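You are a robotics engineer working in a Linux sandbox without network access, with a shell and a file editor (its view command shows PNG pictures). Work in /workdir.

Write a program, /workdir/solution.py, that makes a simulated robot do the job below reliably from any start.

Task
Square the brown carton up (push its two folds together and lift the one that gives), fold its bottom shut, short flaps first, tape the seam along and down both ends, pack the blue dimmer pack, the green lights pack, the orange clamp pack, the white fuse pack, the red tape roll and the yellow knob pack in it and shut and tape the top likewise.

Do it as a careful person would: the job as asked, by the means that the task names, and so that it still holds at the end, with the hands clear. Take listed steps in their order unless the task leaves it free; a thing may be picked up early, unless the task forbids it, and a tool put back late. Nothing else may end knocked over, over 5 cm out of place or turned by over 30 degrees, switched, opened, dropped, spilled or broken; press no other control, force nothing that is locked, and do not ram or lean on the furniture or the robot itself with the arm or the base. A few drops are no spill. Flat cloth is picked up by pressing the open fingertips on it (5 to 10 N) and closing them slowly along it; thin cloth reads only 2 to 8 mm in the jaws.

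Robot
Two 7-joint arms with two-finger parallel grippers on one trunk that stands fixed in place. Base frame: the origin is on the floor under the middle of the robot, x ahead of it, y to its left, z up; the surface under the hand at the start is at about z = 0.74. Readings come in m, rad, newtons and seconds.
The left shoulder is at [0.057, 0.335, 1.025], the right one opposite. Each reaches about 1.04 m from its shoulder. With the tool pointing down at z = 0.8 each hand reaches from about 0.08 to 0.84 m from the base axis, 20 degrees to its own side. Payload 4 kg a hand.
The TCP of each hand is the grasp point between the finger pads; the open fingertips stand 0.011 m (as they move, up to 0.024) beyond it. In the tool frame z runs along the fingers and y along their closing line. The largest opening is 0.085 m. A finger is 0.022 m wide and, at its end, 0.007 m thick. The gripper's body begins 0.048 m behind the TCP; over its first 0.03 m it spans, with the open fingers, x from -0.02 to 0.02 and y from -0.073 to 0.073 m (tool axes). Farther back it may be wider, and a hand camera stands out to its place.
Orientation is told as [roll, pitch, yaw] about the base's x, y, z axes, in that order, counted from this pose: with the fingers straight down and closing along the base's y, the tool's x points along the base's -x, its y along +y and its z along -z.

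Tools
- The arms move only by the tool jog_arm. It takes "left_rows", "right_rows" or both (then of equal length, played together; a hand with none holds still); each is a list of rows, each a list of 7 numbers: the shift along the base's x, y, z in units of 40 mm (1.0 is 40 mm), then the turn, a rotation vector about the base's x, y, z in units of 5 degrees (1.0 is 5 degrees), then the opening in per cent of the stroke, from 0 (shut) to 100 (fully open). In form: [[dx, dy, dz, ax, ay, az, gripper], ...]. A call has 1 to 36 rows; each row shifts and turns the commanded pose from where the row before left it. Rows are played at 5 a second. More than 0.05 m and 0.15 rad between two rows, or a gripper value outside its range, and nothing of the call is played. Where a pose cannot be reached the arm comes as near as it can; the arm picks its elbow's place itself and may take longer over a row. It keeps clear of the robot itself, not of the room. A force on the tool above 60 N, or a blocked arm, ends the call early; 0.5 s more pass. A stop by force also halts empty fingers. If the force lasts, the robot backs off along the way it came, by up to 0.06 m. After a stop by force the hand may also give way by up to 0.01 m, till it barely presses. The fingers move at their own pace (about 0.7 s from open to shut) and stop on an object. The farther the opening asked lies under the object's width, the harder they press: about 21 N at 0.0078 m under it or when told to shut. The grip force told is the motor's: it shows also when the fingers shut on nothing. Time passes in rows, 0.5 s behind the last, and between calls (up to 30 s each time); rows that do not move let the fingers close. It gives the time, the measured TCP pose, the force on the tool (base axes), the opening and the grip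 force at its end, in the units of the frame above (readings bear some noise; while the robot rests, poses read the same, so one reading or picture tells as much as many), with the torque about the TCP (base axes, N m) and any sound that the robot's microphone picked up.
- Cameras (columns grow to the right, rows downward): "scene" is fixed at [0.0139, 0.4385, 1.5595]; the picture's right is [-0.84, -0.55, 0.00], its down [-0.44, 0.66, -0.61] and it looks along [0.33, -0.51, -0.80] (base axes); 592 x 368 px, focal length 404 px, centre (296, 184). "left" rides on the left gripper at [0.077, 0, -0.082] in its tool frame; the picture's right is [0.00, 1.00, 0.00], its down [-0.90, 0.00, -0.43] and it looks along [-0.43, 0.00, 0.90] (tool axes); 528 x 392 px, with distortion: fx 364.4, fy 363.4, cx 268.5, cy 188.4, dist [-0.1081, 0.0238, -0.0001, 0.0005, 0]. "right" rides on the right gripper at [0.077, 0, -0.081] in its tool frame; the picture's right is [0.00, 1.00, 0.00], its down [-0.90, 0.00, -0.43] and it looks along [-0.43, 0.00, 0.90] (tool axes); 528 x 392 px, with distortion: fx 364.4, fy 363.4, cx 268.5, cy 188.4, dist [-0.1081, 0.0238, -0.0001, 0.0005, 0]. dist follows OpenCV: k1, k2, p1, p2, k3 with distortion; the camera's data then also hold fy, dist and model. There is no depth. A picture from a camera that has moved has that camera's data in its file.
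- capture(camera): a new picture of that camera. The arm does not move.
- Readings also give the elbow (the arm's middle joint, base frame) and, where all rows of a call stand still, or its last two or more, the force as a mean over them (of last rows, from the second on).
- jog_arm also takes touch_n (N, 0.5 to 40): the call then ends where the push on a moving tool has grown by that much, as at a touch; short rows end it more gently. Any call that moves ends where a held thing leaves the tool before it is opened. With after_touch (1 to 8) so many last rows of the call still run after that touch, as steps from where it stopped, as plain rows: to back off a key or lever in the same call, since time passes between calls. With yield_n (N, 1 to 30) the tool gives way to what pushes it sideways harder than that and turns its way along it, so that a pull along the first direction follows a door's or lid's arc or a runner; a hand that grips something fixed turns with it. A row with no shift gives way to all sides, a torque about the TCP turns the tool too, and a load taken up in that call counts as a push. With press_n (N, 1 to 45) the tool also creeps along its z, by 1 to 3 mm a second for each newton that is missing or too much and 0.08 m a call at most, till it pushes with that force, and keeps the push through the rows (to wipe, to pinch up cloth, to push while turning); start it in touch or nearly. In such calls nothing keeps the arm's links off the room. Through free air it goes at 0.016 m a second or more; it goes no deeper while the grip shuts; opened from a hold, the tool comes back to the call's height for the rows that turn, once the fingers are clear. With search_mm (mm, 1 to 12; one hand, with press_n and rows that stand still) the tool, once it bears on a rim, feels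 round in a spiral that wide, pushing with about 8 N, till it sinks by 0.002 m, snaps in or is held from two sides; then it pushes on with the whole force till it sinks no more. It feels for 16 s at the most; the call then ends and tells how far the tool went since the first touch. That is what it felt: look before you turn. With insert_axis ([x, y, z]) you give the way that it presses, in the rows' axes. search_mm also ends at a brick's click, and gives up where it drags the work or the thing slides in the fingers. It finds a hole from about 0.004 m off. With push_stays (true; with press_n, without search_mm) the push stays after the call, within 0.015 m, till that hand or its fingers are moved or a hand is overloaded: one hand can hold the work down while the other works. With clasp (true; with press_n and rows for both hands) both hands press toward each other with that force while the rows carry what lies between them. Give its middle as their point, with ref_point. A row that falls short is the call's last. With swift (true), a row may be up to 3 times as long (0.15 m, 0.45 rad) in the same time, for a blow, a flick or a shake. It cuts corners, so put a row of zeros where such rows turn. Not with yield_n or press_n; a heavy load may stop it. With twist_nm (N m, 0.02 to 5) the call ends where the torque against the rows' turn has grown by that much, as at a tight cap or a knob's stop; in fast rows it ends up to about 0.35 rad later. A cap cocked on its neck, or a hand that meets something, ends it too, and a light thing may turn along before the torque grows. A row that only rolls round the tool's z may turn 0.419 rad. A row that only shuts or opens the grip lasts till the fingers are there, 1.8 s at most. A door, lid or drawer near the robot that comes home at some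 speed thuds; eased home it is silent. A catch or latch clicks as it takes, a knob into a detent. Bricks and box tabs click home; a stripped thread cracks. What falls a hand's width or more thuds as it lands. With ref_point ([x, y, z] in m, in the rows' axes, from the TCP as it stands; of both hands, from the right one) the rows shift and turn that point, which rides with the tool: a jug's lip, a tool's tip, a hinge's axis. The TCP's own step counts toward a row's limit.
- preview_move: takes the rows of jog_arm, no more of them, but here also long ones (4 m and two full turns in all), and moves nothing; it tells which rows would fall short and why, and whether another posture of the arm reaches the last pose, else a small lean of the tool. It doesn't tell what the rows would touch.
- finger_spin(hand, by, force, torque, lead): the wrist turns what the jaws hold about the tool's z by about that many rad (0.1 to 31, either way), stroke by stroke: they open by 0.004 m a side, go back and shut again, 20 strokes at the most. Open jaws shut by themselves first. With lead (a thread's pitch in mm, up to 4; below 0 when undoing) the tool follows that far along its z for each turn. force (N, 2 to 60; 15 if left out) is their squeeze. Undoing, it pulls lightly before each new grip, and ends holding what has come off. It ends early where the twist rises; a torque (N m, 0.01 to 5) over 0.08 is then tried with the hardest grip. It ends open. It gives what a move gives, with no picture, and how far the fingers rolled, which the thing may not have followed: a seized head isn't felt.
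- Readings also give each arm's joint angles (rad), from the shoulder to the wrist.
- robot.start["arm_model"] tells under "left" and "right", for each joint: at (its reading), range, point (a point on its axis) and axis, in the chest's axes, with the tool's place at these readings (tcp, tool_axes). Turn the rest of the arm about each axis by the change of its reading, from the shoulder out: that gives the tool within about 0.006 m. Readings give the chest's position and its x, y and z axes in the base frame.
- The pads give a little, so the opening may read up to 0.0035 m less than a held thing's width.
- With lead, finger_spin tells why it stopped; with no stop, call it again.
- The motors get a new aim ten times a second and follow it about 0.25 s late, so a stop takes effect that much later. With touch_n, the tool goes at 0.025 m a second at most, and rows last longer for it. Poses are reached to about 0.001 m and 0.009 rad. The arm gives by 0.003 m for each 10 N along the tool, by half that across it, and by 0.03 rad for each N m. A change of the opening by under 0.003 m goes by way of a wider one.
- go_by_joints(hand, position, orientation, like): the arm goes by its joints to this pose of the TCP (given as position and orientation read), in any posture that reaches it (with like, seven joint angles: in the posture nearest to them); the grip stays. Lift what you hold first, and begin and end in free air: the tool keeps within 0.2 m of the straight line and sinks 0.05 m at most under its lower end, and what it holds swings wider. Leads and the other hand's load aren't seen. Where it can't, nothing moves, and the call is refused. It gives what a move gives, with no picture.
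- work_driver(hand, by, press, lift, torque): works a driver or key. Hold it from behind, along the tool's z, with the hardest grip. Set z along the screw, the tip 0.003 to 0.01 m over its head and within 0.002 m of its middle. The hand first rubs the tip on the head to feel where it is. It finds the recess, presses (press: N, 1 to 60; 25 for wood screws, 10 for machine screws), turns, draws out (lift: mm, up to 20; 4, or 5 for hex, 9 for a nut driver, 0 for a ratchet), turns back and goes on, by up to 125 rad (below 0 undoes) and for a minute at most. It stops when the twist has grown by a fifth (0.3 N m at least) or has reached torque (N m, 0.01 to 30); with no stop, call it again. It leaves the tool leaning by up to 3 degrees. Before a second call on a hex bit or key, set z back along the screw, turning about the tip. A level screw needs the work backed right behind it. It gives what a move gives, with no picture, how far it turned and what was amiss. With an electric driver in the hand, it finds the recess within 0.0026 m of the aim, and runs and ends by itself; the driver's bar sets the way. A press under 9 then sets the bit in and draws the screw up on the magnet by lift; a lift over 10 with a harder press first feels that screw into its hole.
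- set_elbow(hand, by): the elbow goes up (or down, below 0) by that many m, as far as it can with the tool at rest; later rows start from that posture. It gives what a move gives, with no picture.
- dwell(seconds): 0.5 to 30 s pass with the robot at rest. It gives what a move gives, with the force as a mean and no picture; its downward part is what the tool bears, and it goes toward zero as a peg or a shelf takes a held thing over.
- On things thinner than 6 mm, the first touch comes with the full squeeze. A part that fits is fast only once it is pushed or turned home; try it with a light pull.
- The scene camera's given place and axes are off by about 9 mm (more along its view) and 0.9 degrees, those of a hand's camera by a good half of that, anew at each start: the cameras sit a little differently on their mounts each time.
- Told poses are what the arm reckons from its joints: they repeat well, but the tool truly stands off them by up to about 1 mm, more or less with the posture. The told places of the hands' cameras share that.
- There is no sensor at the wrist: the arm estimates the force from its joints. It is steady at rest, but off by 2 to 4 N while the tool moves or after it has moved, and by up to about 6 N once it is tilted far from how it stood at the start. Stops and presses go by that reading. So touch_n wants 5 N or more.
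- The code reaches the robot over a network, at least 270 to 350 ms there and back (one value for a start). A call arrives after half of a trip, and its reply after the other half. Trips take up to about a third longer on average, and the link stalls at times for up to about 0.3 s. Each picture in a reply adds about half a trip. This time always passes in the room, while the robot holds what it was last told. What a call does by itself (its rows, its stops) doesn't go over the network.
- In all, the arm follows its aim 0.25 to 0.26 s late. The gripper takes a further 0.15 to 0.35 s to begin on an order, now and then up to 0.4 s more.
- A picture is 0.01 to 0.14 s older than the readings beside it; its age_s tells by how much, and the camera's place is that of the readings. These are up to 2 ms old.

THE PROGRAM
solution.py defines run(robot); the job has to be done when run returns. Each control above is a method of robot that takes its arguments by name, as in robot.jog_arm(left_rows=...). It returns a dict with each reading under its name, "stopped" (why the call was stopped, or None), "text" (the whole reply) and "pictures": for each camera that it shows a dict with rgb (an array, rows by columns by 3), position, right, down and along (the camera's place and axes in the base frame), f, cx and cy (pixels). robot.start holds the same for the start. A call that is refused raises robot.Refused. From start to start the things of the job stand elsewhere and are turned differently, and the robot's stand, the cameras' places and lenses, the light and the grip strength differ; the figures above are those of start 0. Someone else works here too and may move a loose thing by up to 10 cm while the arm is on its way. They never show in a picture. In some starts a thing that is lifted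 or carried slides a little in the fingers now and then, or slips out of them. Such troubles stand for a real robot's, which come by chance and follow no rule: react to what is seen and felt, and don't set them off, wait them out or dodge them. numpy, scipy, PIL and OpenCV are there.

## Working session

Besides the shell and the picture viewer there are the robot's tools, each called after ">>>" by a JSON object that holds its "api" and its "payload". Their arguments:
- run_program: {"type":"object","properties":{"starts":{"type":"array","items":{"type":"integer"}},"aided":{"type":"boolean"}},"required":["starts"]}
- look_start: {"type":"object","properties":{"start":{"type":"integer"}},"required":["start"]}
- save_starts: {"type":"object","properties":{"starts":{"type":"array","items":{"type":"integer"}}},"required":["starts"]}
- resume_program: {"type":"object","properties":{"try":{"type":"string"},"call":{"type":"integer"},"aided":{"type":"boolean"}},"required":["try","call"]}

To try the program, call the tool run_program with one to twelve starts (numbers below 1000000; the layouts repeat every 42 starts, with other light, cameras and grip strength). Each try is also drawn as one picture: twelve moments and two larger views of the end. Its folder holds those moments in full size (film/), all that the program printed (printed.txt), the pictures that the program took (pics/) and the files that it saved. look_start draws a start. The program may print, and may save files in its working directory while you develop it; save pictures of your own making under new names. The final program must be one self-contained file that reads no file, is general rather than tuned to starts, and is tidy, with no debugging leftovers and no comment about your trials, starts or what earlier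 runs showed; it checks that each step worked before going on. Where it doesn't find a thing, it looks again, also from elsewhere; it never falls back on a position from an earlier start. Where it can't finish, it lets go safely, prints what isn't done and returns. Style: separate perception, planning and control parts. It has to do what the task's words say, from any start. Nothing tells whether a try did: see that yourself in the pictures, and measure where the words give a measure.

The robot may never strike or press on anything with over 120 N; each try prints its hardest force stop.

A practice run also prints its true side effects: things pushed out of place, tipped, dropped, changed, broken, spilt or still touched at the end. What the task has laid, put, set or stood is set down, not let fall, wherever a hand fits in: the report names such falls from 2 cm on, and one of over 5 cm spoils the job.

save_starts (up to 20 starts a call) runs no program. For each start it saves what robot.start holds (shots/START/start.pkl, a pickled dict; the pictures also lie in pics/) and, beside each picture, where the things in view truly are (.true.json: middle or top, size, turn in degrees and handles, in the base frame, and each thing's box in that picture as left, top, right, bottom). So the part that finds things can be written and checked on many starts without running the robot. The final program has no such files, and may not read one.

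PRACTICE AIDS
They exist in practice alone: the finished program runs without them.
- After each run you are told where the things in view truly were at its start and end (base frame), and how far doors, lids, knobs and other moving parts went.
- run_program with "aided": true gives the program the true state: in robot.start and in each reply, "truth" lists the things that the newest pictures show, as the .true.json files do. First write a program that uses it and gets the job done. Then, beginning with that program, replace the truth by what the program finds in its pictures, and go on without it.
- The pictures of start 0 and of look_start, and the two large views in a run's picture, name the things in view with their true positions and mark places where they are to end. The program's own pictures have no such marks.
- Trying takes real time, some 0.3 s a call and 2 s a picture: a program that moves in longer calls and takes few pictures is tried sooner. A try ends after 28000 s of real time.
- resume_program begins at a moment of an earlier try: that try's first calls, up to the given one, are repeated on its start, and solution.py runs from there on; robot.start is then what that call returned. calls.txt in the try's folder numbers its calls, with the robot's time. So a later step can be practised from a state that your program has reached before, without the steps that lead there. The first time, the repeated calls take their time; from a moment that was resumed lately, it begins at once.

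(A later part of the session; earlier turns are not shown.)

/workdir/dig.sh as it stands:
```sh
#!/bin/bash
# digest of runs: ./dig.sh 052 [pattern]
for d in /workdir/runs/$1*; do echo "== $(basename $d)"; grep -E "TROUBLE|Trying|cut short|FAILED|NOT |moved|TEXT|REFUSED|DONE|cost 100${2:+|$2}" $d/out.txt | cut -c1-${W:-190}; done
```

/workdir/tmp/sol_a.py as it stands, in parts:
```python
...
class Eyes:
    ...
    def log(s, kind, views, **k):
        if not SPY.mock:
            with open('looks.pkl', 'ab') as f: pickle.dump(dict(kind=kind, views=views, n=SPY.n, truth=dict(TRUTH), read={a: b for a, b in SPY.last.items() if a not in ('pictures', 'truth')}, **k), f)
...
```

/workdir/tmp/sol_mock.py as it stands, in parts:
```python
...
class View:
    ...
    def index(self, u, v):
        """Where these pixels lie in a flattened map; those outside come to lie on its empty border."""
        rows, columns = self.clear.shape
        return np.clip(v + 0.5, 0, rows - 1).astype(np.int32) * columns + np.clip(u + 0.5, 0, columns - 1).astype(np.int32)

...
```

>>> {"api": "run_program", "payload": {"starts": [115,116,117,118,120,121,122,123,124,125], "aided": true}}

```text
start 115: the program ran to its end; ended at 1000 s after 336 calls; force stops 0; side effects: none; picture: runs/076_start115/film.png
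truly, at the start (base frame, m): brown carton middle [0.341, -0.068, 0.742], turned -100.0 degrees; blue dimmer pack middle [0.48, 0.24, 0.771], turned -89.0 degrees; brown carton inside top [0.297, -0.06, 0.813], turned -100.0 degrees; green lights pack middle [0.479, 0.134, 0.771], turned -93.0 degrees; orange clamp pack middle [0.38, 0.242, 0.766], turned -94.0 degrees; white fuse pack middle [0.379, 0.136, 0.762], turned -87.0 degrees; red tape roll middle [0.282, 0.243, 0.76], turned -91.0 degrees; yellow knob pack middle [0.281, 0.137, 0.765], turned -95.0 degrees; carton leaflet middle [0.654, -0.159, 0.873], turned -93.0 degrees; brown carton left top flap middle [0.427, -0.054, 0.748], turned to 0.0 degrees (shut 90.0, open 0.0); brown carton front top flap middle [0.425, -0.084, 0.742], turned to 0.0 degrees (shut 90.0, open 0.0); brown carton back top flap middle [0.4, -0.222, 0.751], turned to 0.0 degrees (shut 90.0, open 0.0); goods board middle [0.379, 0.19, 0.745], turned -91.0 degrees; brown carton left wall middle [0.346, -0.039, 0.748], turned to 2.0 degrees (shut 90.0, open 0.0); blue t-shirt middle [0.653, 0.433, 0.788], its own corners (two of the hem, then the upper outer ends) [[0.644, 0.527, 0.748], [0.672, 0.423, 0.746], [0.523, 0.513, 0.756], [0.712, 0.502, 0.745]], the middle of its top edge [0.62, 0.322, 0.748], 12% lying open; grey laundry basket middle [0.63, 0.425, 0.785], turned 180.0 degrees
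truly, at the end (base frame, m): brown carton middle [0.268, -0.072, 0.792], turned 70.0 degrees; blue tape gun middle [0.392, -0.5, 0.769], turned -3.0 degrees; blue t-shirt middle [0.653, 0.433, 0.788], its own corners (two of the hem, then the upper outer ends) [[0.644, 0.527, 0.748], [0.672, 0.423, 0.746], [0.523, 0.513, 0.756], [0.712, 0.502, 0.745]], the middle of its top edge [0.62, 0.322, 0.748], 12% lying open; grey laundry basket middle [0.63, 0.425, 0.785], turned 180.0 degrees
truly, parts that move: brown carton left top flap turns from 90 (shut) to 0 (open) degrees: 0 at the start, 0 to 106.7 on the way, 90 at the end; brown carton front top flap turns from 90 (shut) to 0 (open) degrees: 0 at the start, -20.2 to 90.4 on the way, 90.4 at the end; brown carton back top flap turns from 90 (shut) to 0 (open) degrees: 0 at the start, -20.2 to 90.3 on the way, 90.1 at the end; brown carton left wall turns from 90 (shut) to 0 (open) degrees: 2 at the start, 2 to 135 on the way, 88.7 at the end; brown carton left bottom flap turns from 90 (shut) to 0 (open) degrees: 0 at the start, 0 to 144.1 on the way, 89.7 at the end; brown carton front bottom flap turns from 90 (shut) to 0 (open) degrees: 0 at the start, -19.6 to 90.5 on the way, 90 at the end; brown carton back wall turns from 90 (shut) to 0 (open) degrees: 178 at the start, 45 to 178 on the way, 91.3 at the end; brown carton right top flap turns from 90 (shut) to 0 (open) degrees: -0 at the start, -0 to 109.1 on the way, 90 at the end

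start 116: the program ran to its end; ended at 931 s after 318 calls; force stops 0; side effects: none; picture: runs/076_start116/film.png
truly, at the start (base frame, m): brown carton middle [0.369, -0.174, 0.742], turned -106.0 degrees; blue dimmer pack middle [0.49, 0.142, 0.771], turned -88.0 degrees; brown carton inside top [0.326, -0.161, 0.813], turned -106.0 degrees; green lights pack middle [0.49, 0.036, 0.771], turned -92.0 degrees; orange clamp pack middle [0.39, 0.142, 0.766], turned -93.0 degrees; white fuse pack middle [0.39, 0.036, 0.762], turned -86.0 degrees; red tape roll middle [0.292, 0.142, 0.76], turned -90.0 degrees; yellow knob pack middle [0.292, 0.036, 0.765], turned -94.0 degrees; carton leaflet middle [0.671, -0.252, 0.873], turned -91.0 degrees; brown carton back top flap middle [0.414, -0.332, 0.751], turned to 0.0 degrees (shut 90.0, open 0.0); goods board middle [0.39, 0.09, 0.745], turned -90.0 degrees; brown carton front top flap middle [0.452, -0.197, 0.742], turned to 0.0 degrees (shut 90.0, open 0.0); brown carton back wall middle [0.331, -0.308, 0.751], turned to 178.0 degrees (shut 90.0, open 0.0); blue t-shirt middle [0.653, 0.333, 0.788], its own corners (two of the hem, then the upper outer ends) [[0.644, 0.427, 0.748], [0.672, 0.323, 0.746], [0.523, 0.413, 0.756], [0.712, 0.402, 0.745]], the middle of its top edge [0.62, 0.222, 0.748], 12% lying open; grey laundry basket middle [0.63, 0.325, 0.785], turned 180.0 degrees; brown carton left top flap middle [0.456, -0.167, 0.748], turned to 0.0 degrees (shut 90.0, open 0.0)
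truly, at the end (base frame, m): brown carton middle [0.37, -0.145, 0.792], turned 45.0 degrees; blue tape gun middle [0.38, -0.598, 0.769], turned -18.0 degrees
truly, parts that move: brown carton back top flap turns from 90 (shut) to 0 (open) degrees: 0 at the start, -20.2 to 90.2 on the way, 90 at the end; brown carton front top flap turns from 90 (shut) to 0 (open) degrees: 0 at the start, -20.4 to 90.3 on the way, 90.3 at the end; brown carton back wall turns from 90 (shut) to 0 (open) degrees: 178 at the start, 45 to 178 on the way, 91.5 at the end; brown carton left top flap turns from 90 (shut) to 0 (open) degrees: 0 at the start, 0 to 106.7 on the way, 90 at the end; brown carton back bottom flap turns from 90 (shut) to 0 (open) degrees: 0 at the start, -21.2 to 90.4 on the way, 90 at the end; brown carton left bottom flap turns from 90 (shut) to 0 (open) degrees: 0 at the start, 0 to 156.7 on the way, 89.7 at the end; brown carton left wall turns from 90 (shut) to 0 (open) degrees: 2 at the start, 2 to 135 on the way, 88.5 at the end; brown carton front bottom flap turns from 90 (shut) to 0 (open) degrees: 0 at the start, -20.8 to 90.5 on the way, 90 at the end

start 117: the program ran to its end; ended at 944 s after 319 calls; force stops 0; side effects: none; picture: runs/076_start117/film.png
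truly, at the start (base frame, m): brown carton middle [0.469, -0.225, 0.742], turned -76.0 degrees; blue dimmer pack middle [0.406, 0.168, 0.771], turned -3.0 degrees; brown carton inside top [0.426, -0.236, 0.813], turned -76.0 degrees; green lights pack middle [0.511, 0.159, 0.771], turned -7.0 degrees; orange clamp pack middle [0.397, 0.068, 0.766], turned -8.0 degrees; white fuse pack middle [0.503, 0.059, 0.762], turned -1.0 degrees; red tape roll middle [0.389, -0.029, 0.76], turned -5.0 degrees; yellow knob pack middle [0.494, -0.039, 0.765], turned -9.0 degrees; goods board middle [0.449, 0.064, 0.745], turned -5.0 degrees; brown carton back bottom flap middle [0.42, -0.382, 0.751], turned to 0.0 degrees (shut 90.0, open 0.0); brown carton back wall middle [0.504, -0.36, 0.751], turned to 178.0 degrees (shut 90.0, open 0.0); brown carton front bottom flap middle [0.386, -0.246, 0.742], turned to 0.0 degrees (shut 90.0, open 0.0); brown carton left bottom flap middle [0.382, -0.216, 0.748], turned to 0.0 degrees (shut 90.0, open 0.0); brown carton left wall middle [0.462, -0.196, 0.748], turned to 2.0 degrees (shut 90.0, open 0.0); brown carton back top flap middle [0.588, -0.339, 0.751], turned to 0.0 degrees (shut 90.0, open 0.0); brown carton front top flap middle [0.553, -0.203, 0.742], turned to 0.0 degrees (shut 90.0, open 0.0)
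truly, at the end (base frame, m): brown carton middle [0.47, -0.15, 0.792], turned 25.0 degrees; blue tape gun middle [0.5, -0.609, 0.769], turned -1.0 degrees
truly, parts that move: brown carton back bottom flap turns from 90 (shut) to 0 (open) degrees: 0 at the start, -21.2 to 90.4 on the way, 90 at the end; brown carton back wall turns from 90 (shut) to 0 (open) degrees: 178 at the start, 45 to 178 on the way, 90.5 at the end; brown carton front bottom flap turns from 90 (shut) to 0 (open) degrees: 0 at the start, -20.4 to 90.4 on the way, 90 at the end; brown carton left bottom flap turns from 90 (shut) to 0 (open) degrees: 0 at the start, 0 to 150.7 on the way, 89.7 at the end; brown carton left wall turns from 90 (shut) to 0 (open) degrees: 2 at the start, 2 to 135 on the way, 89.5 at the end; brown carton back top flap turns from 90 (shut) to 0 (open) degrees: 0 at the start, -18.8 to 90 on the way, 89.9 at the end; brown carton front top flap turns from 90 (shut) to 0 (open) degrees: 0 at the start, -20 to 90.3 on the way, 90.3 at the end; brown carton left top flap turns from 90 (shut) to 0 (open) degrees: 0 at the start, 0 to 106.7 on the way, 90 at the end

start 118: the program ran to its end; ended at 987 s after 332 calls; force stops 0; side effects: none; picture: runs/076_start118/film.png
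truly, at the start (base frame, m): brown carton middle [0.427, -0.201, 0.742], turned -108.0 degrees; blue dimmer pack middle [0.545, 0.143, 0.771], turned -86.0 degrees; brown carton inside top [0.385, -0.187, 0.813], turned -108.0 degrees; green lights pack middle [0.548, 0.037, 0.771], turned -90.0 degrees; orange clamp pack middle [0.445, 0.14, 0.766], turned -91.0 degrees; white fuse pack middle [0.449, 0.034, 0.762], turned -84.0 degrees; red tape roll middle [0.347, 0.137, 0.76], turned -88.0 degrees; yellow knob pack middle [0.351, 0.031, 0.765], turned -92.0 degrees; brown carton back top flap middle [0.465, -0.361, 0.751], turned to 0.0 degrees (shut 90.0, open 0.0); carton leaflet middle [0.696, -0.271, 0.873], turned -98.0 degrees; goods board middle [0.447, 0.088, 0.745], turned -88.0 degrees; brown carton front top flap middle [0.509, -0.228, 0.742], turned to 0.0 degrees (shut 90.0, open 0.0); brown carton back wall middle [0.383, -0.334, 0.751], turned to 178.0 degrees (shut 90.0, open 0.0); brown carton left top flap middle [0.515, -0.198, 0.748], turned to 0.0 degrees (shut 90.0, open 0.0); brown carton left wall middle [0.436, -0.172, 0.748], turned to 2.0 degrees (shut 90.0, open 0.0); grey laundry basket middle [0.68, 0.325, 0.785], turned -180.0 degrees
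truly, at the end (base frame, m): brown carton middle [0.358, -0.139, 0.792], turned 51.0 degrees; blue tape gun middle [0.439, -0.603, 0.769], turned 2.0 degrees
truly, parts that move: brown carton back top flap turns from 90 (shut) to 0 (open) degrees: 0 at the start, -20.5 to 90.6 on the way, 90 at the end; brown carton front top flap turns from 90 (shut) to 0 (open) degrees: 0 at the start, -20.5 to 90.4 on the way, 90.3 at the end; brown carton back wall turns from 90 (shut) to 0 (open) degrees: 178 at the start, 45 to 178 on the way, 89.6 at the end; brown carton left top flap turns from 90 (shut) to 0 (open) degrees: 0 at the start, 0 to 106.7 on the way, 90 at the end; brown carton left wall turns from 90 (shut) to 0 (open) degrees: 2 at the start, 2 to 135 on the way, 90.4 at the end; brown carton back bottom flap turns from 90 (shut) to 0 (open) degrees: 0 at the start, -22.6 to 90.5 on the way, 90 at the end; brown carton left bottom flap turns from 90 (shut) to 0 (open) degrees: 0 at the start, 0 to 146.2 on the way, 89.7 at the end; brown carton front bottom flap turns from 90 (shut) to 0 (open) degrees: 0 at the start, -21.4 to 90.6 on the way, 90 at the end

start 120: the program ran to its end; ended at 956 s after 322 calls; force stops 0; side effects: none; picture: runs/076_start120/film.png
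truly, at the start (base frame, m): brown carton middle [0.431, -0.108, 0.742], turned -100.0 degrees; blue dimmer pack middle [0.54, 0.192, 0.771], turned -88.0 degrees; brown carton inside top [0.387, -0.1, 0.813], turned -100.0 degrees; green lights pack middle [0.54, 0.086, 0.771], turned -92.0 degrees; orange clamp pack middle [0.44, 0.192, 0.766], turned -93.0 degrees; white fuse pack middle [0.44, 0.086, 0.762], turned -86.0 degrees; red tape roll middle [0.342, 0.192, 0.76], turned -90.0 degrees; yellow knob pack middle [0.342, 0.086, 0.765], turned -94.0 degrees; brown carton back top flap middle [0.491, -0.261, 0.751], turned to 0.0 degrees (shut 90.0, open 0.0); carton leaflet middle [0.719, -0.211, 0.873], turned -89.0 degrees; brown carton front top flap middle [0.516, -0.123, 0.742], turned to 0.0 degrees (shut 90.0, open 0.0); brown carton back wall middle [0.406, -0.245, 0.751], turned to 178.0 degrees (shut 90.0, open 0.0); brown carton left top flap middle [0.518, -0.093, 0.748], turned to 0.0 degrees (shut 90.0, open 0.0); brown carton left wall middle [0.437, -0.078, 0.748], turned to 2.0 degrees (shut 90.0, open 0.0); goods board middle [0.44, 0.14, 0.745], turned -90.0 degrees; brown carton back bottom flap middle [0.321, -0.23, 0.751], turned to 0.0 degrees (shut 90.0, open 0.0)
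truly, at the end (base frame, m): brown carton middle [0.429, -0.085, 0.792], turned 36.0 degrees; blue tape gun middle [0.453, -0.545, 0.769], turned 8.0 degrees; goods board middle [0.44, 0.14, 0.745], turned -90.0 degrees; blue t-shirt middle [0.703, 0.383, 0.788], its own corners (two of the hem, then the upper outer ends) [[0.694, 0.477, 0.748], [0.722, 0.373, 0.746], [0.573, 0.463, 0.756], [0.762, 0.452, 0.745]], the middle of its top edge [0.67, 0.272, 0.748], 12% lying open
truly, parts that move: brown carton back top flap turns from 90 (shut) to 0 (open) degrees: 0 at the start, -19.2 to 90.3 on the way, 90.1 at the end; brown carton front top flap turns from 90 (shut) to 0 (open) degrees: 0 at the start, -20.1 to 90.4 on the way, 90.3 at the end; brown carton back wall turns from 90 (shut) to 0 (open) degrees: 178 at the start, 45 to 178 on the way, 90.5 at the end; brown carton left top flap turns from 90 (shut) to 0 (open) degrees: 0 at the start, 0 to 106.6 on the way, 90 at the end; brown carton left wall turns from 90 (shut) to 0 (open) degrees: 2 at the start, 2 to 135 on the way, 89.5 at the end; brown carton back bottom flap turns from 90 (shut) to 0 (open) degrees: 0 at the start, -20.6 to 90.4 on the way, 90 at the end; brown carton left bottom flap turns from 90 (shut) to 0 (open) degrees: 0 at the start, 0 to 156.6 on the way, 89.7 at the end; brown carton front bottom flap turns from 90 (shut) to 0 (open) degrees: 0 at the start, -21.1 to 90.6 on the way, 90 at the end

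start 121: the program ran to its end; ended at 961 s after 324 calls; force stops 0; side effects: none; picture: runs/076_start121/film.png
truly, at the start (base frame, m): brown carton middle [0.473, -0.278, 0.742], turned -91.0 degrees; blue dimmer pack middle [0.54, 0.042, 0.771], turned -88.0 degrees; brown carton inside top [0.429, -0.277, 0.813], turned -91.0 degrees; green lights pack middle [0.54, -0.064, 0.771], turned -92.0 degrees; orange clamp pack middle [0.44, 0.042, 0.766], turned -93.0 degrees; white fuse pack middle [0.44, -0.064, 0.762], turned -86.0 degrees; red tape roll middle [0.342, 0.042, 0.76], turned -90.0 degrees; yellow knob pack middle [0.342, -0.064, 0.765], turned -94.0 degrees; brown carton back bottom flap middle [0.384, -0.416, 0.751], turned to 0.0 degrees (shut 90.0, open 0.0); brown carton back wall middle [0.47, -0.418, 0.751], turned to 178.0 degrees (shut 90.0, open 0.0); brown carton back top flap middle [0.556, -0.42, 0.751], turned to 0.0 degrees (shut 90.0, open 0.0); brown carton front bottom flap middle [0.387, -0.276, 0.742], turned to 0.0 degrees (shut 90.0, open 0.0); brown carton left bottom flap middle [0.392, -0.246, 0.748], turned to 0.0 degrees (shut 90.0, open 0.0); brown carton left wall middle [0.474, -0.248, 0.748], turned to 2.0 degrees (shut 90.0, open 0.0); brown carton front top flap middle [0.56, -0.28, 0.742], turned to 0.0 degrees (shut 90.0, open 0.0); goods board middle [0.44, -0.01, 0.745], turned -90.0 degrees
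truly, at the end (base frame, m): brown carton middle [0.388, -0.21, 0.792], turned 35.0 degrees; blue tape gun middle [0.454, -0.677, 0.769], turned -1.0 degrees
truly, parts that move: brown carton back bottom flap turns from 90 (shut) to 0 (open) degrees: 0 at the start, -22.3 to 90.4 on the way, 90 at the end; brown carton back wall turns from 90 (shut) to 0 (open) degrees: 178 at the start, 45 to 178 on the way, 91.3 at the end; brown carton back top flap turns from 90 (shut) to 0 (open) degrees: 0 at the start, -19.6 to 90.3 on the way, 90.1 at the end; brown carton front bottom flap turns from 90 (shut) to 0 (open) degrees: 0 at the start, -20.3 to 90.5 on the way, 90 at the end; brown carton left bottom flap turns from 90 (shut) to 0 (open) degrees: 0 at the start, 0 to 160 on the way, 89.7 at the end; brown carton left wall turns from 90 (shut) to 0 (open) degrees: 2 at the start, 2 to 135 on the way, 88.7 at the end; brown carton front top flap turns from 90 (shut) to 0 (open) degrees: 0 at the start, -19.4 to 90.3 on the way, 90.3 at the end; brown carton right wall turns from 90 (shut) to 0 (open) degrees: 2 at the start, 2 to 135 on the way, 88.7 at the end

start 122: the program ran to its end; ended at 1001 s after 349 calls; force stops 0; side effects: none; picture: runs/076_start122/film.png
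truly, at the start (base frame, m): brown carton middle [0.373, -0.246, 0.742], turned -106.0 degrees; blue dimmer pack middle [0.492, 0.037, 0.771], turned -89.0 degrees; brown carton inside top [0.33, -0.234, 0.813], turned -106.0 degrees; green lights pack middle [0.49, -0.069, 0.771], turned -93.0 degrees; orange clamp pack middle [0.392, 0.039, 0.766], turned -94.0 degrees; white fuse pack middle [0.39, -0.067, 0.762], turned -87.0 degrees; red tape roll middle [0.294, 0.04, 0.76], turned -91.0 degrees; yellow knob pack middle [0.292, -0.066, 0.765], turned -95.0 degrees; brown carton back top flap middle [0.418, -0.404, 0.751], turned to 0.0 degrees (shut 90.0, open 0.0); carton leaflet middle [0.653, -0.363, 0.873], turned -88.0 degrees; brown carton back wall middle [0.335, -0.38, 0.751], turned to 178.0 degrees (shut 90.0, open 0.0); goods board middle [0.391, -0.013, 0.745], turned -91.0 degrees; brown carton front top flap middle [0.456, -0.269, 0.742], turned to 0.0 degrees (shut 90.0, open 0.0); brown carton back bottom flap middle [0.252, -0.357, 0.751], turned to 0.0 degrees (shut 90.0, open 0.0); brown carton left top flap middle [0.461, -0.239, 0.748], turned to 0.0 degrees (shut 90.0, open 0.0); blue t-shirt middle [0.653, 0.233, 0.788], its own corners (two of the hem, then the upper outer ends) [[0.644, 0.327, 0.748], [0.672, 0.223, 0.746], [0.523, 0.313, 0.756], [0.712, 0.302, 0.745]], the middle of its top edge [0.62, 0.122, 0.748], 12% lying open
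truly, at the end (base frame, m): brown carton middle [0.326, -0.219, 0.792], turned 44.0 degrees; blue tape gun middle [0.396, -0.704, 0.769], turned -7.0 degrees; brown carton left top flap middle [0.329, -0.317, 0.839], turned to 90.0 degrees (shut 90.0, open 0.0)
truly, parts that move: brown carton back top flap turns from 90 (shut) to 0 (open) degrees: 0 at the start, -20.6 to 90.2 on the way, 90 at the end; brown carton back wall turns from 90 (shut) to 0 (open) degrees: 178 at the start, 45.3 to 178 on the way, 90.1 at the end; brown carton front top flap turns from 90 (shut) to 0 (open) degrees: 0 at the start, -22.7 to 90.3 on the way, 90.3 at the end; brown carton back bottom flap turns from 90 (shut) to 0 (open) degrees: 0 at the start, -21.6 to 90.4 on the way, 90 at the end; brown carton left top flap turns from 90 (shut) to 0 (open) degrees: 0 at the start, 0 to 106.8 on the way, 90 at the end; brown carton left wall turns from 90 (shut) to 0 (open) degrees: 2 at the start, 2 to 134.7 on the way, 89.9 at the end; brown carton left bottom flap turns from 90 (shut) to 0 (open) degrees: 0 at the start, 0 to 143.5 on the way, 89.7 at the end; brown carton front bottom flap turns from 90 (shut) to 0 (open) degrees: 0 at the start, -20 to 90.4 on the way, 90 at the end

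start 123: the program ran to its end; ended at 718 s after 251 calls; force stops 0; side effects: none; picture: runs/076_start123/film.png
truly, at the start (base frame, m): brown carton middle [0.379, -0.224, 0.742], turned -83.0 degrees; blue dimmer pack middle [0.398, -0.046, 0.771], turned -175.0 degrees; brown carton inside top [0.334, -0.229, 0.813], turned -83.0 degrees; green lights pack middle [0.292, -0.052, 0.771], turned -179.0 degrees; orange clamp pack middle [0.392, 0.054, 0.766], turned -180.0 degrees; white fuse pack middle [0.286, 0.048, 0.762], turned -173.0 degrees; red tape roll middle [0.386, 0.152, 0.76], turned -177.0 degrees; yellow knob pack middle [0.28, 0.146, 0.765], turned 179.0 degrees; brown carton back top flap middle [0.482, -0.351, 0.751], turned to 0.0 degrees (shut 90.0, open 0.0); carton leaflet middle [0.658, -0.267, 0.873], turned -88.0 degrees; brown carton back wall middle [0.396, -0.362, 0.751], turned to 178.0 degrees (shut 90.0, open 0.0); brown carton front top flap middle [0.464, -0.213, 0.742], turned to 0.0 degrees (shut 90.0, open 0.0); brown carton left top flap middle [0.457, -0.183, 0.748], turned to 0.0 degrees (shut 90.0, open 0.0); brown carton left wall middle [0.375, -0.194, 0.748], turned to 2.0 degrees (shut 90.0, open 0.0); brown carton back bottom flap middle [0.311, -0.373, 0.751], turned to 0.0 degrees (shut 90.0, open 0.0); brown carton front bottom flap middle [0.293, -0.234, 0.742], turned to 0.0 degrees (shut 90.0, open 0.0)
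truly, at the end (base frame, m): brown carton middle [0.35, -0.192, 0.792], turned 45.0 degrees; red tape roll middle [0.336, 0.086, 0.76], turned -179.0 degrees; yellow knob pack middle [0.28, 0.148, 0.765], turned -178.0 degrees; goods board middle [0.34, 0.051, 0.745], turned -177.0 degrees; brown carton right wall middle [0.474, -0.169, 0.792], turned to 88.9 degrees (shut 90.0, open 0.0); brown carton front top flap middle [0.348, -0.189, 0.878], turned to -6.2 degrees (shut 90.0, open 0.0); brown carton right top flap middle [0.474, -0.169, 0.875], turned to 0.1 degrees (shut 90.0, open 0.0); brown carton right bottom flap middle [0.449, -0.195, 0.746], turned to 90.0 degrees (shut 90.0, open 0.0); grey laundry basket middle [0.63, 0.275, 0.785], turned -180.0 degrees; brown carton back bottom flap middle [0.429, -0.266, 0.742], turned to 90.1 degrees (shut 90.0, open 0.0); blue t-shirt middle [0.652, 0.283, 0.788], its own corners (two of the hem, then the upper outer ends) [[0.644, 0.378, 0.748], [0.671, 0.273, 0.746], [0.523, 0.364, 0.756], [0.712, 0.353, 0.745]], the middle of its top edge [0.62, 0.173, 0.748], 12% lying open; blue tape gun middle [0.404, -0.618, 0.769], turned 8.0 degrees; brown carton back wall middle [0.454, -0.291, 0.792], turned to 91.1 degrees (shut 90.0, open 0.0); brown carton left wall middle [0.331, -0.314, 0.792], turned to 88.9 degrees (shut 90.0, open 0.0); brown carton back top flap middle [0.457, -0.294, 0.878], turned to -6.9 degrees (shut 90.0, open 0.0); brown carton left top flap middle [0.331, -0.314, 0.875], turned to -0.0 degrees (shut 90.0, open 0.0)
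truly, parts that move: brown carton back top flap turns from 90 (shut) to 0 (open) degrees: 0 at the start, -20.7 to 1 on the way, -6.9 at the end; brown carton back wall turns from 90 (shut) to 0 (open) degrees: 178 at the start, 45 to 178 on the way, 91.1 at the end; brown carton front top flap turns from 90 (shut) to 0 (open) degrees: 0 at the start, -19.1 to 1 on the way, -6.2 at the end; brown carton left top flap turns from 90 (shut) to 0 (open) degrees: 0 at the start, 0 to 0 on the way, -0 at the end; brown carton left wall turns from 90 (shut) to 0 (open) degrees: 2 at the start, 2 to 135 on the way, 88.9 at the end; brown carton back bottom flap turns from 90 (shut) to 0 (open) degrees: 0 at the start, -21 to 90.4 on the way, 90.1 at the end; brown carton front bottom flap turns from 90 (shut) to 0 (open) degrees: 0 at the start, -21.1 to 90.5 on the way, 90.4 at the end; brown carton left bottom flap turns from 90 (shut) to 0 (open) degrees: 0 at the start, 0 to 155.9 on the way, 90 at the end

start 124: the program ran to its end; ended at 950 s after 319 calls; force stops 0; side effects: none; picture: runs/076_start124/film.png
truly, at the start (base frame, m): brown carton middle [0.42, -0.125, 0.742], turned -90.0 degrees; blue dimmer pack middle [0.54, 0.192, 0.771], turned -88.0 degrees; brown carton inside top [0.375, -0.125, 0.813], turned -90.0 degrees; green lights pack middle [0.54, 0.086, 0.771], turned -92.0 degrees; orange clamp pack middle [0.44, 0.192, 0.766], turned -93.0 degrees; white fuse pack middle [0.44, 0.086, 0.762], turned -86.0 degrees; red tape roll middle [0.342, 0.192, 0.76], turned -90.0 degrees; yellow knob pack middle [0.342, 0.086, 0.765], turned -94.0 degrees; goods board middle [0.44, 0.14, 0.745], turned -90.0 degrees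; brown carton left wall middle [0.42, -0.095, 0.748], turned to 2.0 degrees (shut 90.0, open 0.0); brown carton back wall middle [0.42, -0.265, 0.751], turned to 178.0 degrees (shut 90.0, open 0.0); brown carton left top flap middle [0.502, -0.095, 0.748], turned to 0.0 degrees (shut 90.0, open 0.0); brown carton front top flap middle [0.506, -0.125, 0.742], turned to 0.0 degrees (shut 90.0, open 0.0); brown carton left bottom flap middle [0.338, -0.095, 0.748], turned to 0.0 degrees (shut 90.0, open 0.0); brown carton front bottom flap middle [0.334, -0.125, 0.742], turned to 0.0 degrees (shut 90.0, open 0.0); brown carton back top flap middle [0.506, -0.265, 0.751], turned to 0.0 degrees (shut 90.0, open 0.0)
truly, at the end (base frame, m): brown carton middle [0.399, -0.095, 0.792], turned 46.0 degrees; blue tape gun middle [0.451, -0.524, 0.769], turned -1.0 degrees; goods board middle [0.44, 0.14, 0.745], turned -90.0 degrees
truly, parts that move: brown carton left wall turns from 90 (shut) to 0 (open) degrees: 2 at the start, 2 to 135 on the way, 89.8 at the end; brown carton back wall turns from 90 (shut) to 0 (open) degrees: 178 at the start, 45 to 178 on the way, 90.2 at the end; brown carton left top flap turns from 90 (shut) to 0 (open) degrees: 0 at the start, 0 to 106.7 on the way, 90 at the end; brown carton front top flap turns from 90 (shut) to 0 (open) degrees: 0 at the start, -20.3 to 90.3 on the way, 90.3 at the end; brown carton left bottom flap turns from 90 (shut) to 0 (open) degrees: 0 at the start, 0 to 144.7 on the way, 89.7 at the end; brown carton front bottom flap turns from 90 (shut) to 0 (open) degrees: 0 at the start, -21 to 90.5 on the way, 90 at the end; brown carton back top flap turns from 90 (shut) to 0 (open) degrees: 0 at the start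, -20 to 90.3 on the way, 90.1 at the end; brown carton back bottom flap turns from 90 (shut) to 0 (open) degrees: 0 at the start, -20.5 to 90.3 on the way, 90 at the end

start 125: the program ran to its end; ended at 957 s after 328 calls; force stops 0; side effects: none; picture: runs/076_start125/film.png
truly, at the start (base frame, m): brown carton middle [0.42, -0.125, 0.742], turned -90.0 degrees; blue dimmer pack middle [0.54, 0.192, 0.771], turned -88.0 degrees; brown carton inside top [0.375, -0.125, 0.813], turned -90.0 degrees; green lights pack middle [0.54, 0.086, 0.771], turned -92.0 degrees; orange clamp pack middle [0.44, 0.192, 0.766], turned -93.0 degrees; white fuse pack middle [0.44, 0.086, 0.762], turned -86.0 degrees; red tape roll middle [0.342, 0.192, 0.76], turned -90.0 degrees; yellow knob pack middle [0.342, 0.086, 0.765], turned -94.0 degrees; goods board middle [0.44, 0.14, 0.745], turned -90.0 degrees; brown carton back wall middle [0.42, -0.265, 0.751], turned to 178.0 degrees (shut 90.0, open 0.0); brown carton left wall middle [0.42, -0.095, 0.748], turned to 2.0 degrees (shut 90.0, open 0.0); brown carton back top flap middle [0.506, -0.265, 0.751], turned to 0.0 degrees (shut 90.0, open 0.0); brown carton back bottom flap middle [0.334, -0.265, 0.751], turned to 0.0 degrees (shut 90.0, open 0.0); brown carton left top flap middle [0.502, -0.095, 0.748], turned to 0.0 degrees (shut 90.0, open 0.0); brown carton front top flap middle [0.506, -0.125, 0.742], turned to 0.0 degrees (shut 90.0, open 0.0); brown carton left bottom flap middle [0.338, -0.095, 0.748], turned to 0.0 degrees (shut 90.0, open 0.0)
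truly, at the end (base frame, m): brown carton middle [0.4, -0.092, 0.792], turned 45.0 degrees; blue tape gun middle [0.453, -0.52, 0.769], turned 0.0 degrees; goods board middle [0.44, 0.14, 0.745], turned -90.0 degrees
truly, parts that move: brown carton back wall turns from 90 (shut) to 0 (open) degrees: 178 at the start, 45 to 178 on the way, 90.9 at the end; brown carton left wall turns from 90 (shut) to 0 (open) degrees: 2 at the start, 2 to 135 on the way, 89.1 at the end; brown carton back top flap turns from 90 (shut) to 0 (open) degrees: 0 at the start, -19.7 to 90.3 on the way, 90.1 at the end; brown carton back bottom flap turns from 90 (shut) to 0 (open) degrees: 0 at the start, -20.9 to 90.4 on the way, 90 at the end; brown carton left top flap turns from 90 (shut) to 0 (open) degrees: 0 at the start, 0 to 106.6 on the way, 90 at the end; brown carton front top flap turns from 90 (shut) to 0 (open) degrees: 0 at the start, -19.7 to 90.3 on the way, 90.3 at the end; brown carton left bottom flap turns from 90 (shut) to 0 (open) degrees: 0 at the start, 0 to 158.8 on the way, 89.7 at the end; brown carton front bottom flap turns from 90 (shut) to 0 (open) degrees: 0 at the start, -19.9 to 90.5 on the way, 90 at the end
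```

```bash
cd /workdir; W=170 ./dig.sh 076 "SEAM 0\.[0-8]|FALLEN|INSIDE|stuck" | grep -v "left the tool\|heard: snap\|moved FLAT\|moved LYING\|NOT FOUND BOTTOM_TAPED\|NOT FOUND LYING"; awk '/STEP 8/{p=1} p' runs/076_start123/out.txt | cut -c1-190
```

```text
== 076_start115
[26 74s]   plan push_folds lay_ready 5.7s cost 100.0 []
[151 461s]   plan turn_over carry 2.8s cost 100.0 []
[216 666s] moved OPEN 74 e0.24 c1.19 s0.43 true [ 0.   0.5  0.  -0. ]
[219 676s] NOT FOUND OPEN r [ 0.373 -0.105] 72 off 40 e0.13 c0.74 s1.00 [ 0  0  0 -1 20] err [34.  -9.9  0.   2.2] 
[336 1000s] DONE
== 076_start116
[22 61s]   plan push_folds lay_ready 4.0s cost 100.0 []
  [182] TEXT ["stopped in row 19 (left hand): the force on the tool changed by as much as was asked; the commanded pose now lies on the row's line, as far along as t"]
[318 931s] DONE
== 076_start117
[158 494s]   plan turn_over swing_to 4.6s cost 100.0 []
[319 944s] DONE
== 076_start118
[332 987s] DONE
== 076_start120
[322 956s] DONE
== 076_start121
[324 961s] DONE
== 076_start122
  [189] TEXT ["stopped in row 3 (left hand): the force on the tool changed by as much as was asked; the commanded pose now lies on the row's line, as far along as th"]
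Trying again to pack the blue dimmer pack: the fingers meet something on their way down.
[189 573s] TROUBLE ['pack', 'take', 'grip']
[192 576s] moved blue dimmer p 30 e0.56 c0.85 s1.00 true [28.9 -1.3  0.   1.3]
[349 1001s] DONE
== 076_start123
Trying again to pack the red tape roll: the left hand has lost its hold.
[225 676s] TROUBLE ['pack', 'take', 'grip', 'grasp', '<lambda>', 'check_hold']
[228 679s] moved red tape roll 83 e0.64 c0.99 s1.00 true [50.  65.2  0.5  0. ]
  [236] TEXT ["stopped in row 3 (left hand): the force on the tool changed by as much as was asked; the commanded pose now lies on the row's line, as far along as th"]
Trying again to pack the red tape roll: the fingers meet something on their way down.
[236 694s] TROUBLE ['pack', 'take', 'grip']
  [241] TEXT ["stopped in row 3 (left hand): the force on the tool changed by as much as was asked; the commanded pose now lies on the row's line, as far along as th"]
Trying again to pack the red tape roll: the fingers meet something on their way down.
[241 702s] TROUBLE ['pack', 'take', 'grip']
  [246] TEXT ["stopped in row 3 (left hand): the force on the tool changed by as much as was asked; the commanded pose now lies on the row's line, as far along as th"]
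Trying again to pack the red tape roll: the fingers meet something on their way down.
[246 710s] TROUBLE ['pack', 'take', 'grip']
  [251] TEXT ["stopped in row 3 (left hand): the force on the tool changed by as much as was asked; the commanded pose now lies on the row's line, as far along as th"]
[251 718s] FAILED (Trouble('the fingers meet something on their way down'), ['do', 'pack', 'take', 'grip'])
== 076_start124
[319 950s] DONE
== 076_start125
[328 957s] DONE
[176 549s] STEP 8 pack the blue dimmer pack call 176 cpu 135 real 1183
[181 564s] gripped L F[-1.  1.  3.] e[-0. -0.  1.] w50.0 R F[1. 0. 0.] e[0. 1. 0.] w85.1
[184 577s] put L F[-1.  1.  1.] e[ 0.  0. -0.] w50.0 R F[-1. -1.  0.] e[0. 1. 0.] w85.1
[187 580s] packed blue dimmer pack [ 1. -1. -0.] -0 0
[187 580s] STEP 9 pack the green lights pack call 187 cpu 139 real 1237
[192 591s] gripped L F[-1.  1.  1.] e[ 0. -0.  0.] w51.1 R F[-1. -1. -1.] e[0. 1. 0.] w85.1
[195 606s] put L F[ 0. -1. -0.] e[1. 0. 1.] w51.1 R F[-1. -0. -0.] e[0. 1. 0.] w85.1
[198 610s] packed green lights pack [ 1. -2. -0.] 1 0
[198 610s] STEP 10 pack the orange clamp pack call 198 cpu 140 real 1289
[203 622s] gripped L F[-0.  0. -0.] e[-0.  0.  1.] w41.9 R F[-1. -0. -0.] e[0. 1. 0.] w85.1
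[206 632s] put L F[-1.  0. -1.] e[-0.  1.  0.] w41.9 R F[-0.  1. -1.] e[0. 1. 0.] w85.1
[209 636s] packed orange clamp pack [ 1. -1. -0.] -0 0
[209 636s] STEP 11 pack the white fuse pack call 209 cpu 142 real 1336
[214 648s] gripped L F[ 1. -1.  3.] e[ 0. -0. -0.] w36.0 R F[-0. -0. -0.] e[0. 1. 0.] w85.1
[217 661s] put L F[-1.  0.  1.] e[-0.  1. -1.] w36.0 R F[-1. -1. -1.] e[0. 1. 0.] w85.1
[220 664s] packed white fuse pack [ 1.  1. -0.] -0 0
[220 664s] STEP 12 pack the red tape roll call 220 cpu 143 real 1387
Trying again to pack the red tape roll: the left hand has lost its hold.
[225 676s] TROUBLE ['pack', 'take', 'grip', 'grasp', '<lambda>', 'check_hold']
[225 676s]  L F[-0.  0.  1.] e[0. 0. 0.] w0.0 R F[ 1. -1.  2.] e[0. 0. 0.] w85.1
[228 679s] moved red tape roll 83 e0.64 c0.99 s1.00 true [50.  65.2  0.5  0. ]
[230 682s] find red tape roll l [0.336 0.085] -34 off 84 e0.56 c0.97 s0.40 err [ -0.3  -1.4 -10.5   0. ] 
[232 686s] find red tape roll l [0.336 0.085] -39 off 11 e0.61 c0.99 s1.00 err [ 0.1 -0.7  0.5  0. ] 
  [236] TEXT ["stopped in row 3 (left hand): the force on the tool changed by as much as was asked; the commanded pose now lies on the row's line, as far along as th"]
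Trying again to pack the red tape roll: the fingers meet something on their way down.
[236 694s] TROUBLE ['pack', 'take', 'grip']
[236 694s]  L F[-1.  0.  4.] e[0. 0. 0.] w78.8 R F[ 1. -1.  1.] e[0. 0. 0.] w85.1
  [241] TEXT ["stopped in row 3 (left hand): the force on the tool changed by as much as was asked; the commanded pose now lies on the row's line, as far along as th"]
Trying again to pack the red tape roll: the fingers meet something on their way down.
[241 702s] TROUBLE ['pack', 'take', 'grip']
[241 702s]  L F[-1. -0.  4.] e[0. 0. 0.] w78.8 R F[ 1. -0. -0.] e[0. 0. 0.] w85.1
  [246] TEXT ["stopped in row 3 (left hand): the force on the tool changed by as much as was asked; the commanded pose now lies on the row's line, as far along as th"]
Trying again to pack the red tape roll: the fingers meet something on their way down.
[246 710s] TROUBLE ['pack', 'take', 'grip']
[246 710s]  L F[0. 1. 4.] e[0. 0. 0.] w78.8 R F[-2. -1. -0.] e[0. 0. 0.] w85.1
  [251] TEXT ["stopped in row 3 (left hand): the force on the tool changed by as much as was asked; the commanded pose now lies on the row's line, as far along as th"]
[251 718s] FAILED (Trouble('the fingers meet something on their way down'), ['do', 'pack', 'take', 'grip'])
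```

```bash
cd /workdir && cat > tmp/lg.py <<'EOF'
import sys
run,a,b,h=sys.argv[1],int(sys.argv[2]),int(sys.argv[3]),sys.argv[4]
for l in open(f'/workdir/runs/{run}/log.txt'):
    n=int(l[1:l.index(',')])
    if a<=n<=b:
        n,name,x,r=eval(l)
        print(n,name[:7],len(x.get(h+'_rows',[])),[r[h+'_'+k] for k in ('position','orientation','ft_force','wrist_torque','width','joint angles')], (r['stopped'] or '')[11:30], {k:v for k,v in x.items() if 'rows' not in k and k not in ('like','position','orientation')})
EOF
python3 tmp/lg.py 076_start123 221 247 left; ls runs/076_start123/pics | grep png | tail -12 | tr '\n' ' '
```

```text
221 jog_arm 13 [[0.3867, 0.1533, 0.8773], [-0.002, 0.215, 0.775], [-0.4, -0.1, 1.6], [0.05, 0.0, -0.14], 0.0779, [-0.152, 0.539, -0.684, 1.922, 0.168, 0.86, 1.782]]  {}
223 jog_arm 2 [[0.3885, 0.1527, 0.8086], [0.0, 0.204, 0.775], [-0.9, -0.3, 0.8], [0.02, -0.06, -0.15], 0.0779, [-0.073, 0.668, -0.593, 1.99, 0.267, 0.667, 1.721]]  {}
224 jog_arm 3 [[0.3879, 0.1522, 0.7782], [0.0, 0.204, 0.775], [-0.3, -0.1, 1.0], [0.14, -0.03, -0.09], 0.0779, [-0.038, 0.73, -0.548, 2.009, 0.307, 0.583, 1.696]]  {'touch_n': 12}
225 jog_arm 1 [[0.388, 0.1522, 0.7785], [-0.002, 0.202, 0.775], [-0.3, 0.2, 0.8], [0.04, -0.02, -0.01], 0.0, [-0.038, 0.73, -0.548, 2.011, 0.307, 0.581, 1.696]]  {}
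226 jog_arm 6 [[0.394, 0.1582, 0.8977], [-0.002, 0.202, 0.775], [-0.7, 0.1, -0.4], [0.08, -0.02, -0.22], 0.0, [-0.182, 0.511, -0.714, 1.883, 0.168, 0.929, 1.787]]  {}
227 jog_arm 1 [[0.3877, 0.1535, 0.8776], [0.005, 0.211, 0.777], [-1.3, -0.1, 1.1], [0.12, -0.12, -0.13], 0.0785, [-0.155, 0.546, -0.696, 1.915, 0.183, 0.873, 1.763]]  {}
229 jog_arm 1 [[0.4139, 0.1785, 0.8927], [-0.003, 0.176, 0.773], [-1.6, 0.0, 0.2], [-0.17, -0.11, -0.16], 0.0851, [-0.204, 0.531, -0.691, 1.859, 0.202, 0.932, 1.815]]  {}
231 jog_arm 7 [[0.3323, 0.1197, 0.9118], [-0.002, 0.176, 1.681], [-0.6, -0.6, 0.7], [0.09, 0.0, -0.18], 0.0851, [0.075, 0.246, -0.538, 2.133, -0.014, 0.681, 0.878]]  {}
233 jog_arm 6 [[0.3374, 0.0869, 0.8779], [0.005, 0.213, 0.89], [-0.2, 0.7, 0.8], [-0.17, 0.1, -0.07], 0.0785, [0.024, 0.504, -0.712, 1.99, 0.157, 0.77, 1.466]]  {}
235 jog_arm 2 [[0.337, 0.0875, 0.8085], [0.0, 0.206, 0.89], [-0.7, -0.6, 0.4], [0.1, 0.0, 0.02], 0.0785, [0.115, 0.635, -0.604, 2.072, 0.265, 0.553, 1.4]]  {}
236 jog_arm 3 [[0.3384, 0.0864, 0.7866], [0.004, 0.204, 0.892], [-0.6, 0.1, 4.3], [0.19, 0.21, -0.02], 0.0788, [0.148, 0.686, -0.562, 2.077, 0.298, 0.497, 1.379]] row 3 (left hand):  {'touch_n': 12}
237 jog_arm 6 [[0.343, 0.0937, 0.9057], [-0.005, 0.204, 0.89], [-0.4, 0.7, -1.0], [-0.24, 0.0, -0.18], 0.0785, [-0.04, 0.454, -0.763, 1.955, 0.138, 0.85, 1.491]]  {}
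238 jog_arm 1 [[0.3365, 0.0879, 0.8774], [-0.007, 0.207, 0.889], [-0.8, 0.1, 0.8], [0.13, 0.05, -0.08], 0.0785, [0.009, 0.501, -0.733, 2.005, 0.175, 0.752, 1.45]]  {}
240 jog_arm 2 [[0.3376, 0.0872, 0.8083], [0.003, 0.208, 0.893], [-0.8, 0.3, 0.9], [0.06, -0.03, -0.11], 0.0785, [0.105, 0.644, -0.618, 2.066, 0.281, 0.56, 1.384]]  {}
241 jog_arm 3 [[0.339, 0.0867, 0.7865], [0.008, 0.206, 0.894], [-1.1, -0.3, 3.7], [0.15, 0.07, -0.08], 0.0788, [0.138, 0.693, -0.578, 2.072, 0.314, 0.508, 1.365]] row 3 (left hand):  {'touch_n': 12}
242 jog_arm 6 [[0.3432, 0.094, 0.9057], [0.0, 0.206, 0.891], [-0.5, 0.0, -0.5], [-0.04, -0.01, -0.14], 0.0785, [-0.051, 0.463, -0.78, 1.95, 0.15, 0.857, 1.477]]  {}
243 jog_arm 1 [[0.3365, 0.0878, 0.8767], [-0.004, 0.218, 0.892], [-0.7, 0.2, 0.5], [0.08, 0.02, -0.03], 0.0785, [-0.01, 0.513, -0.752, 2.004, 0.182, 0.754, 1.443]]  {}
245 jog_arm 2 [[0.3381, 0.0876, 0.8089], [-0.002, 0.211, 0.892], [-0.8, 0.7, 0.9], [-0.09, 0.1, -0.09], 0.0785, [0.091, 0.646, -0.634, 2.068, 0.293, 0.557, 1.375]]  {}
246 jog_arm 3 [[0.3389, 0.0866, 0.7867], [0.0, 0.21, 0.892], [0.0, 0.8, 4.0], [-0.03, 0.21, -0.14], 0.0788, [0.126, 0.693, -0.59, 2.079, 0.33, 0.499, 1.353]] row 3 (left hand):  {'touch_n': 12}
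247 jog_arm 6 [[0.3435, 0.0943, 0.9061], [-0.007, 0.21, 0.892], [-1.6, 0.3, -0.2], [-0.13, -0.15, -0.03], 0.0785, [-0.07, 0.464, -0.801, 1.955, 0.159, 0.852, 1.47]]  {}
248_left.png 250_left.png 256_left.png 260_left.png 262_left.png 269_left.png 271_left.png 273_left.png 275_left.png 280_left.png 285_left.png 290_left.png 
```

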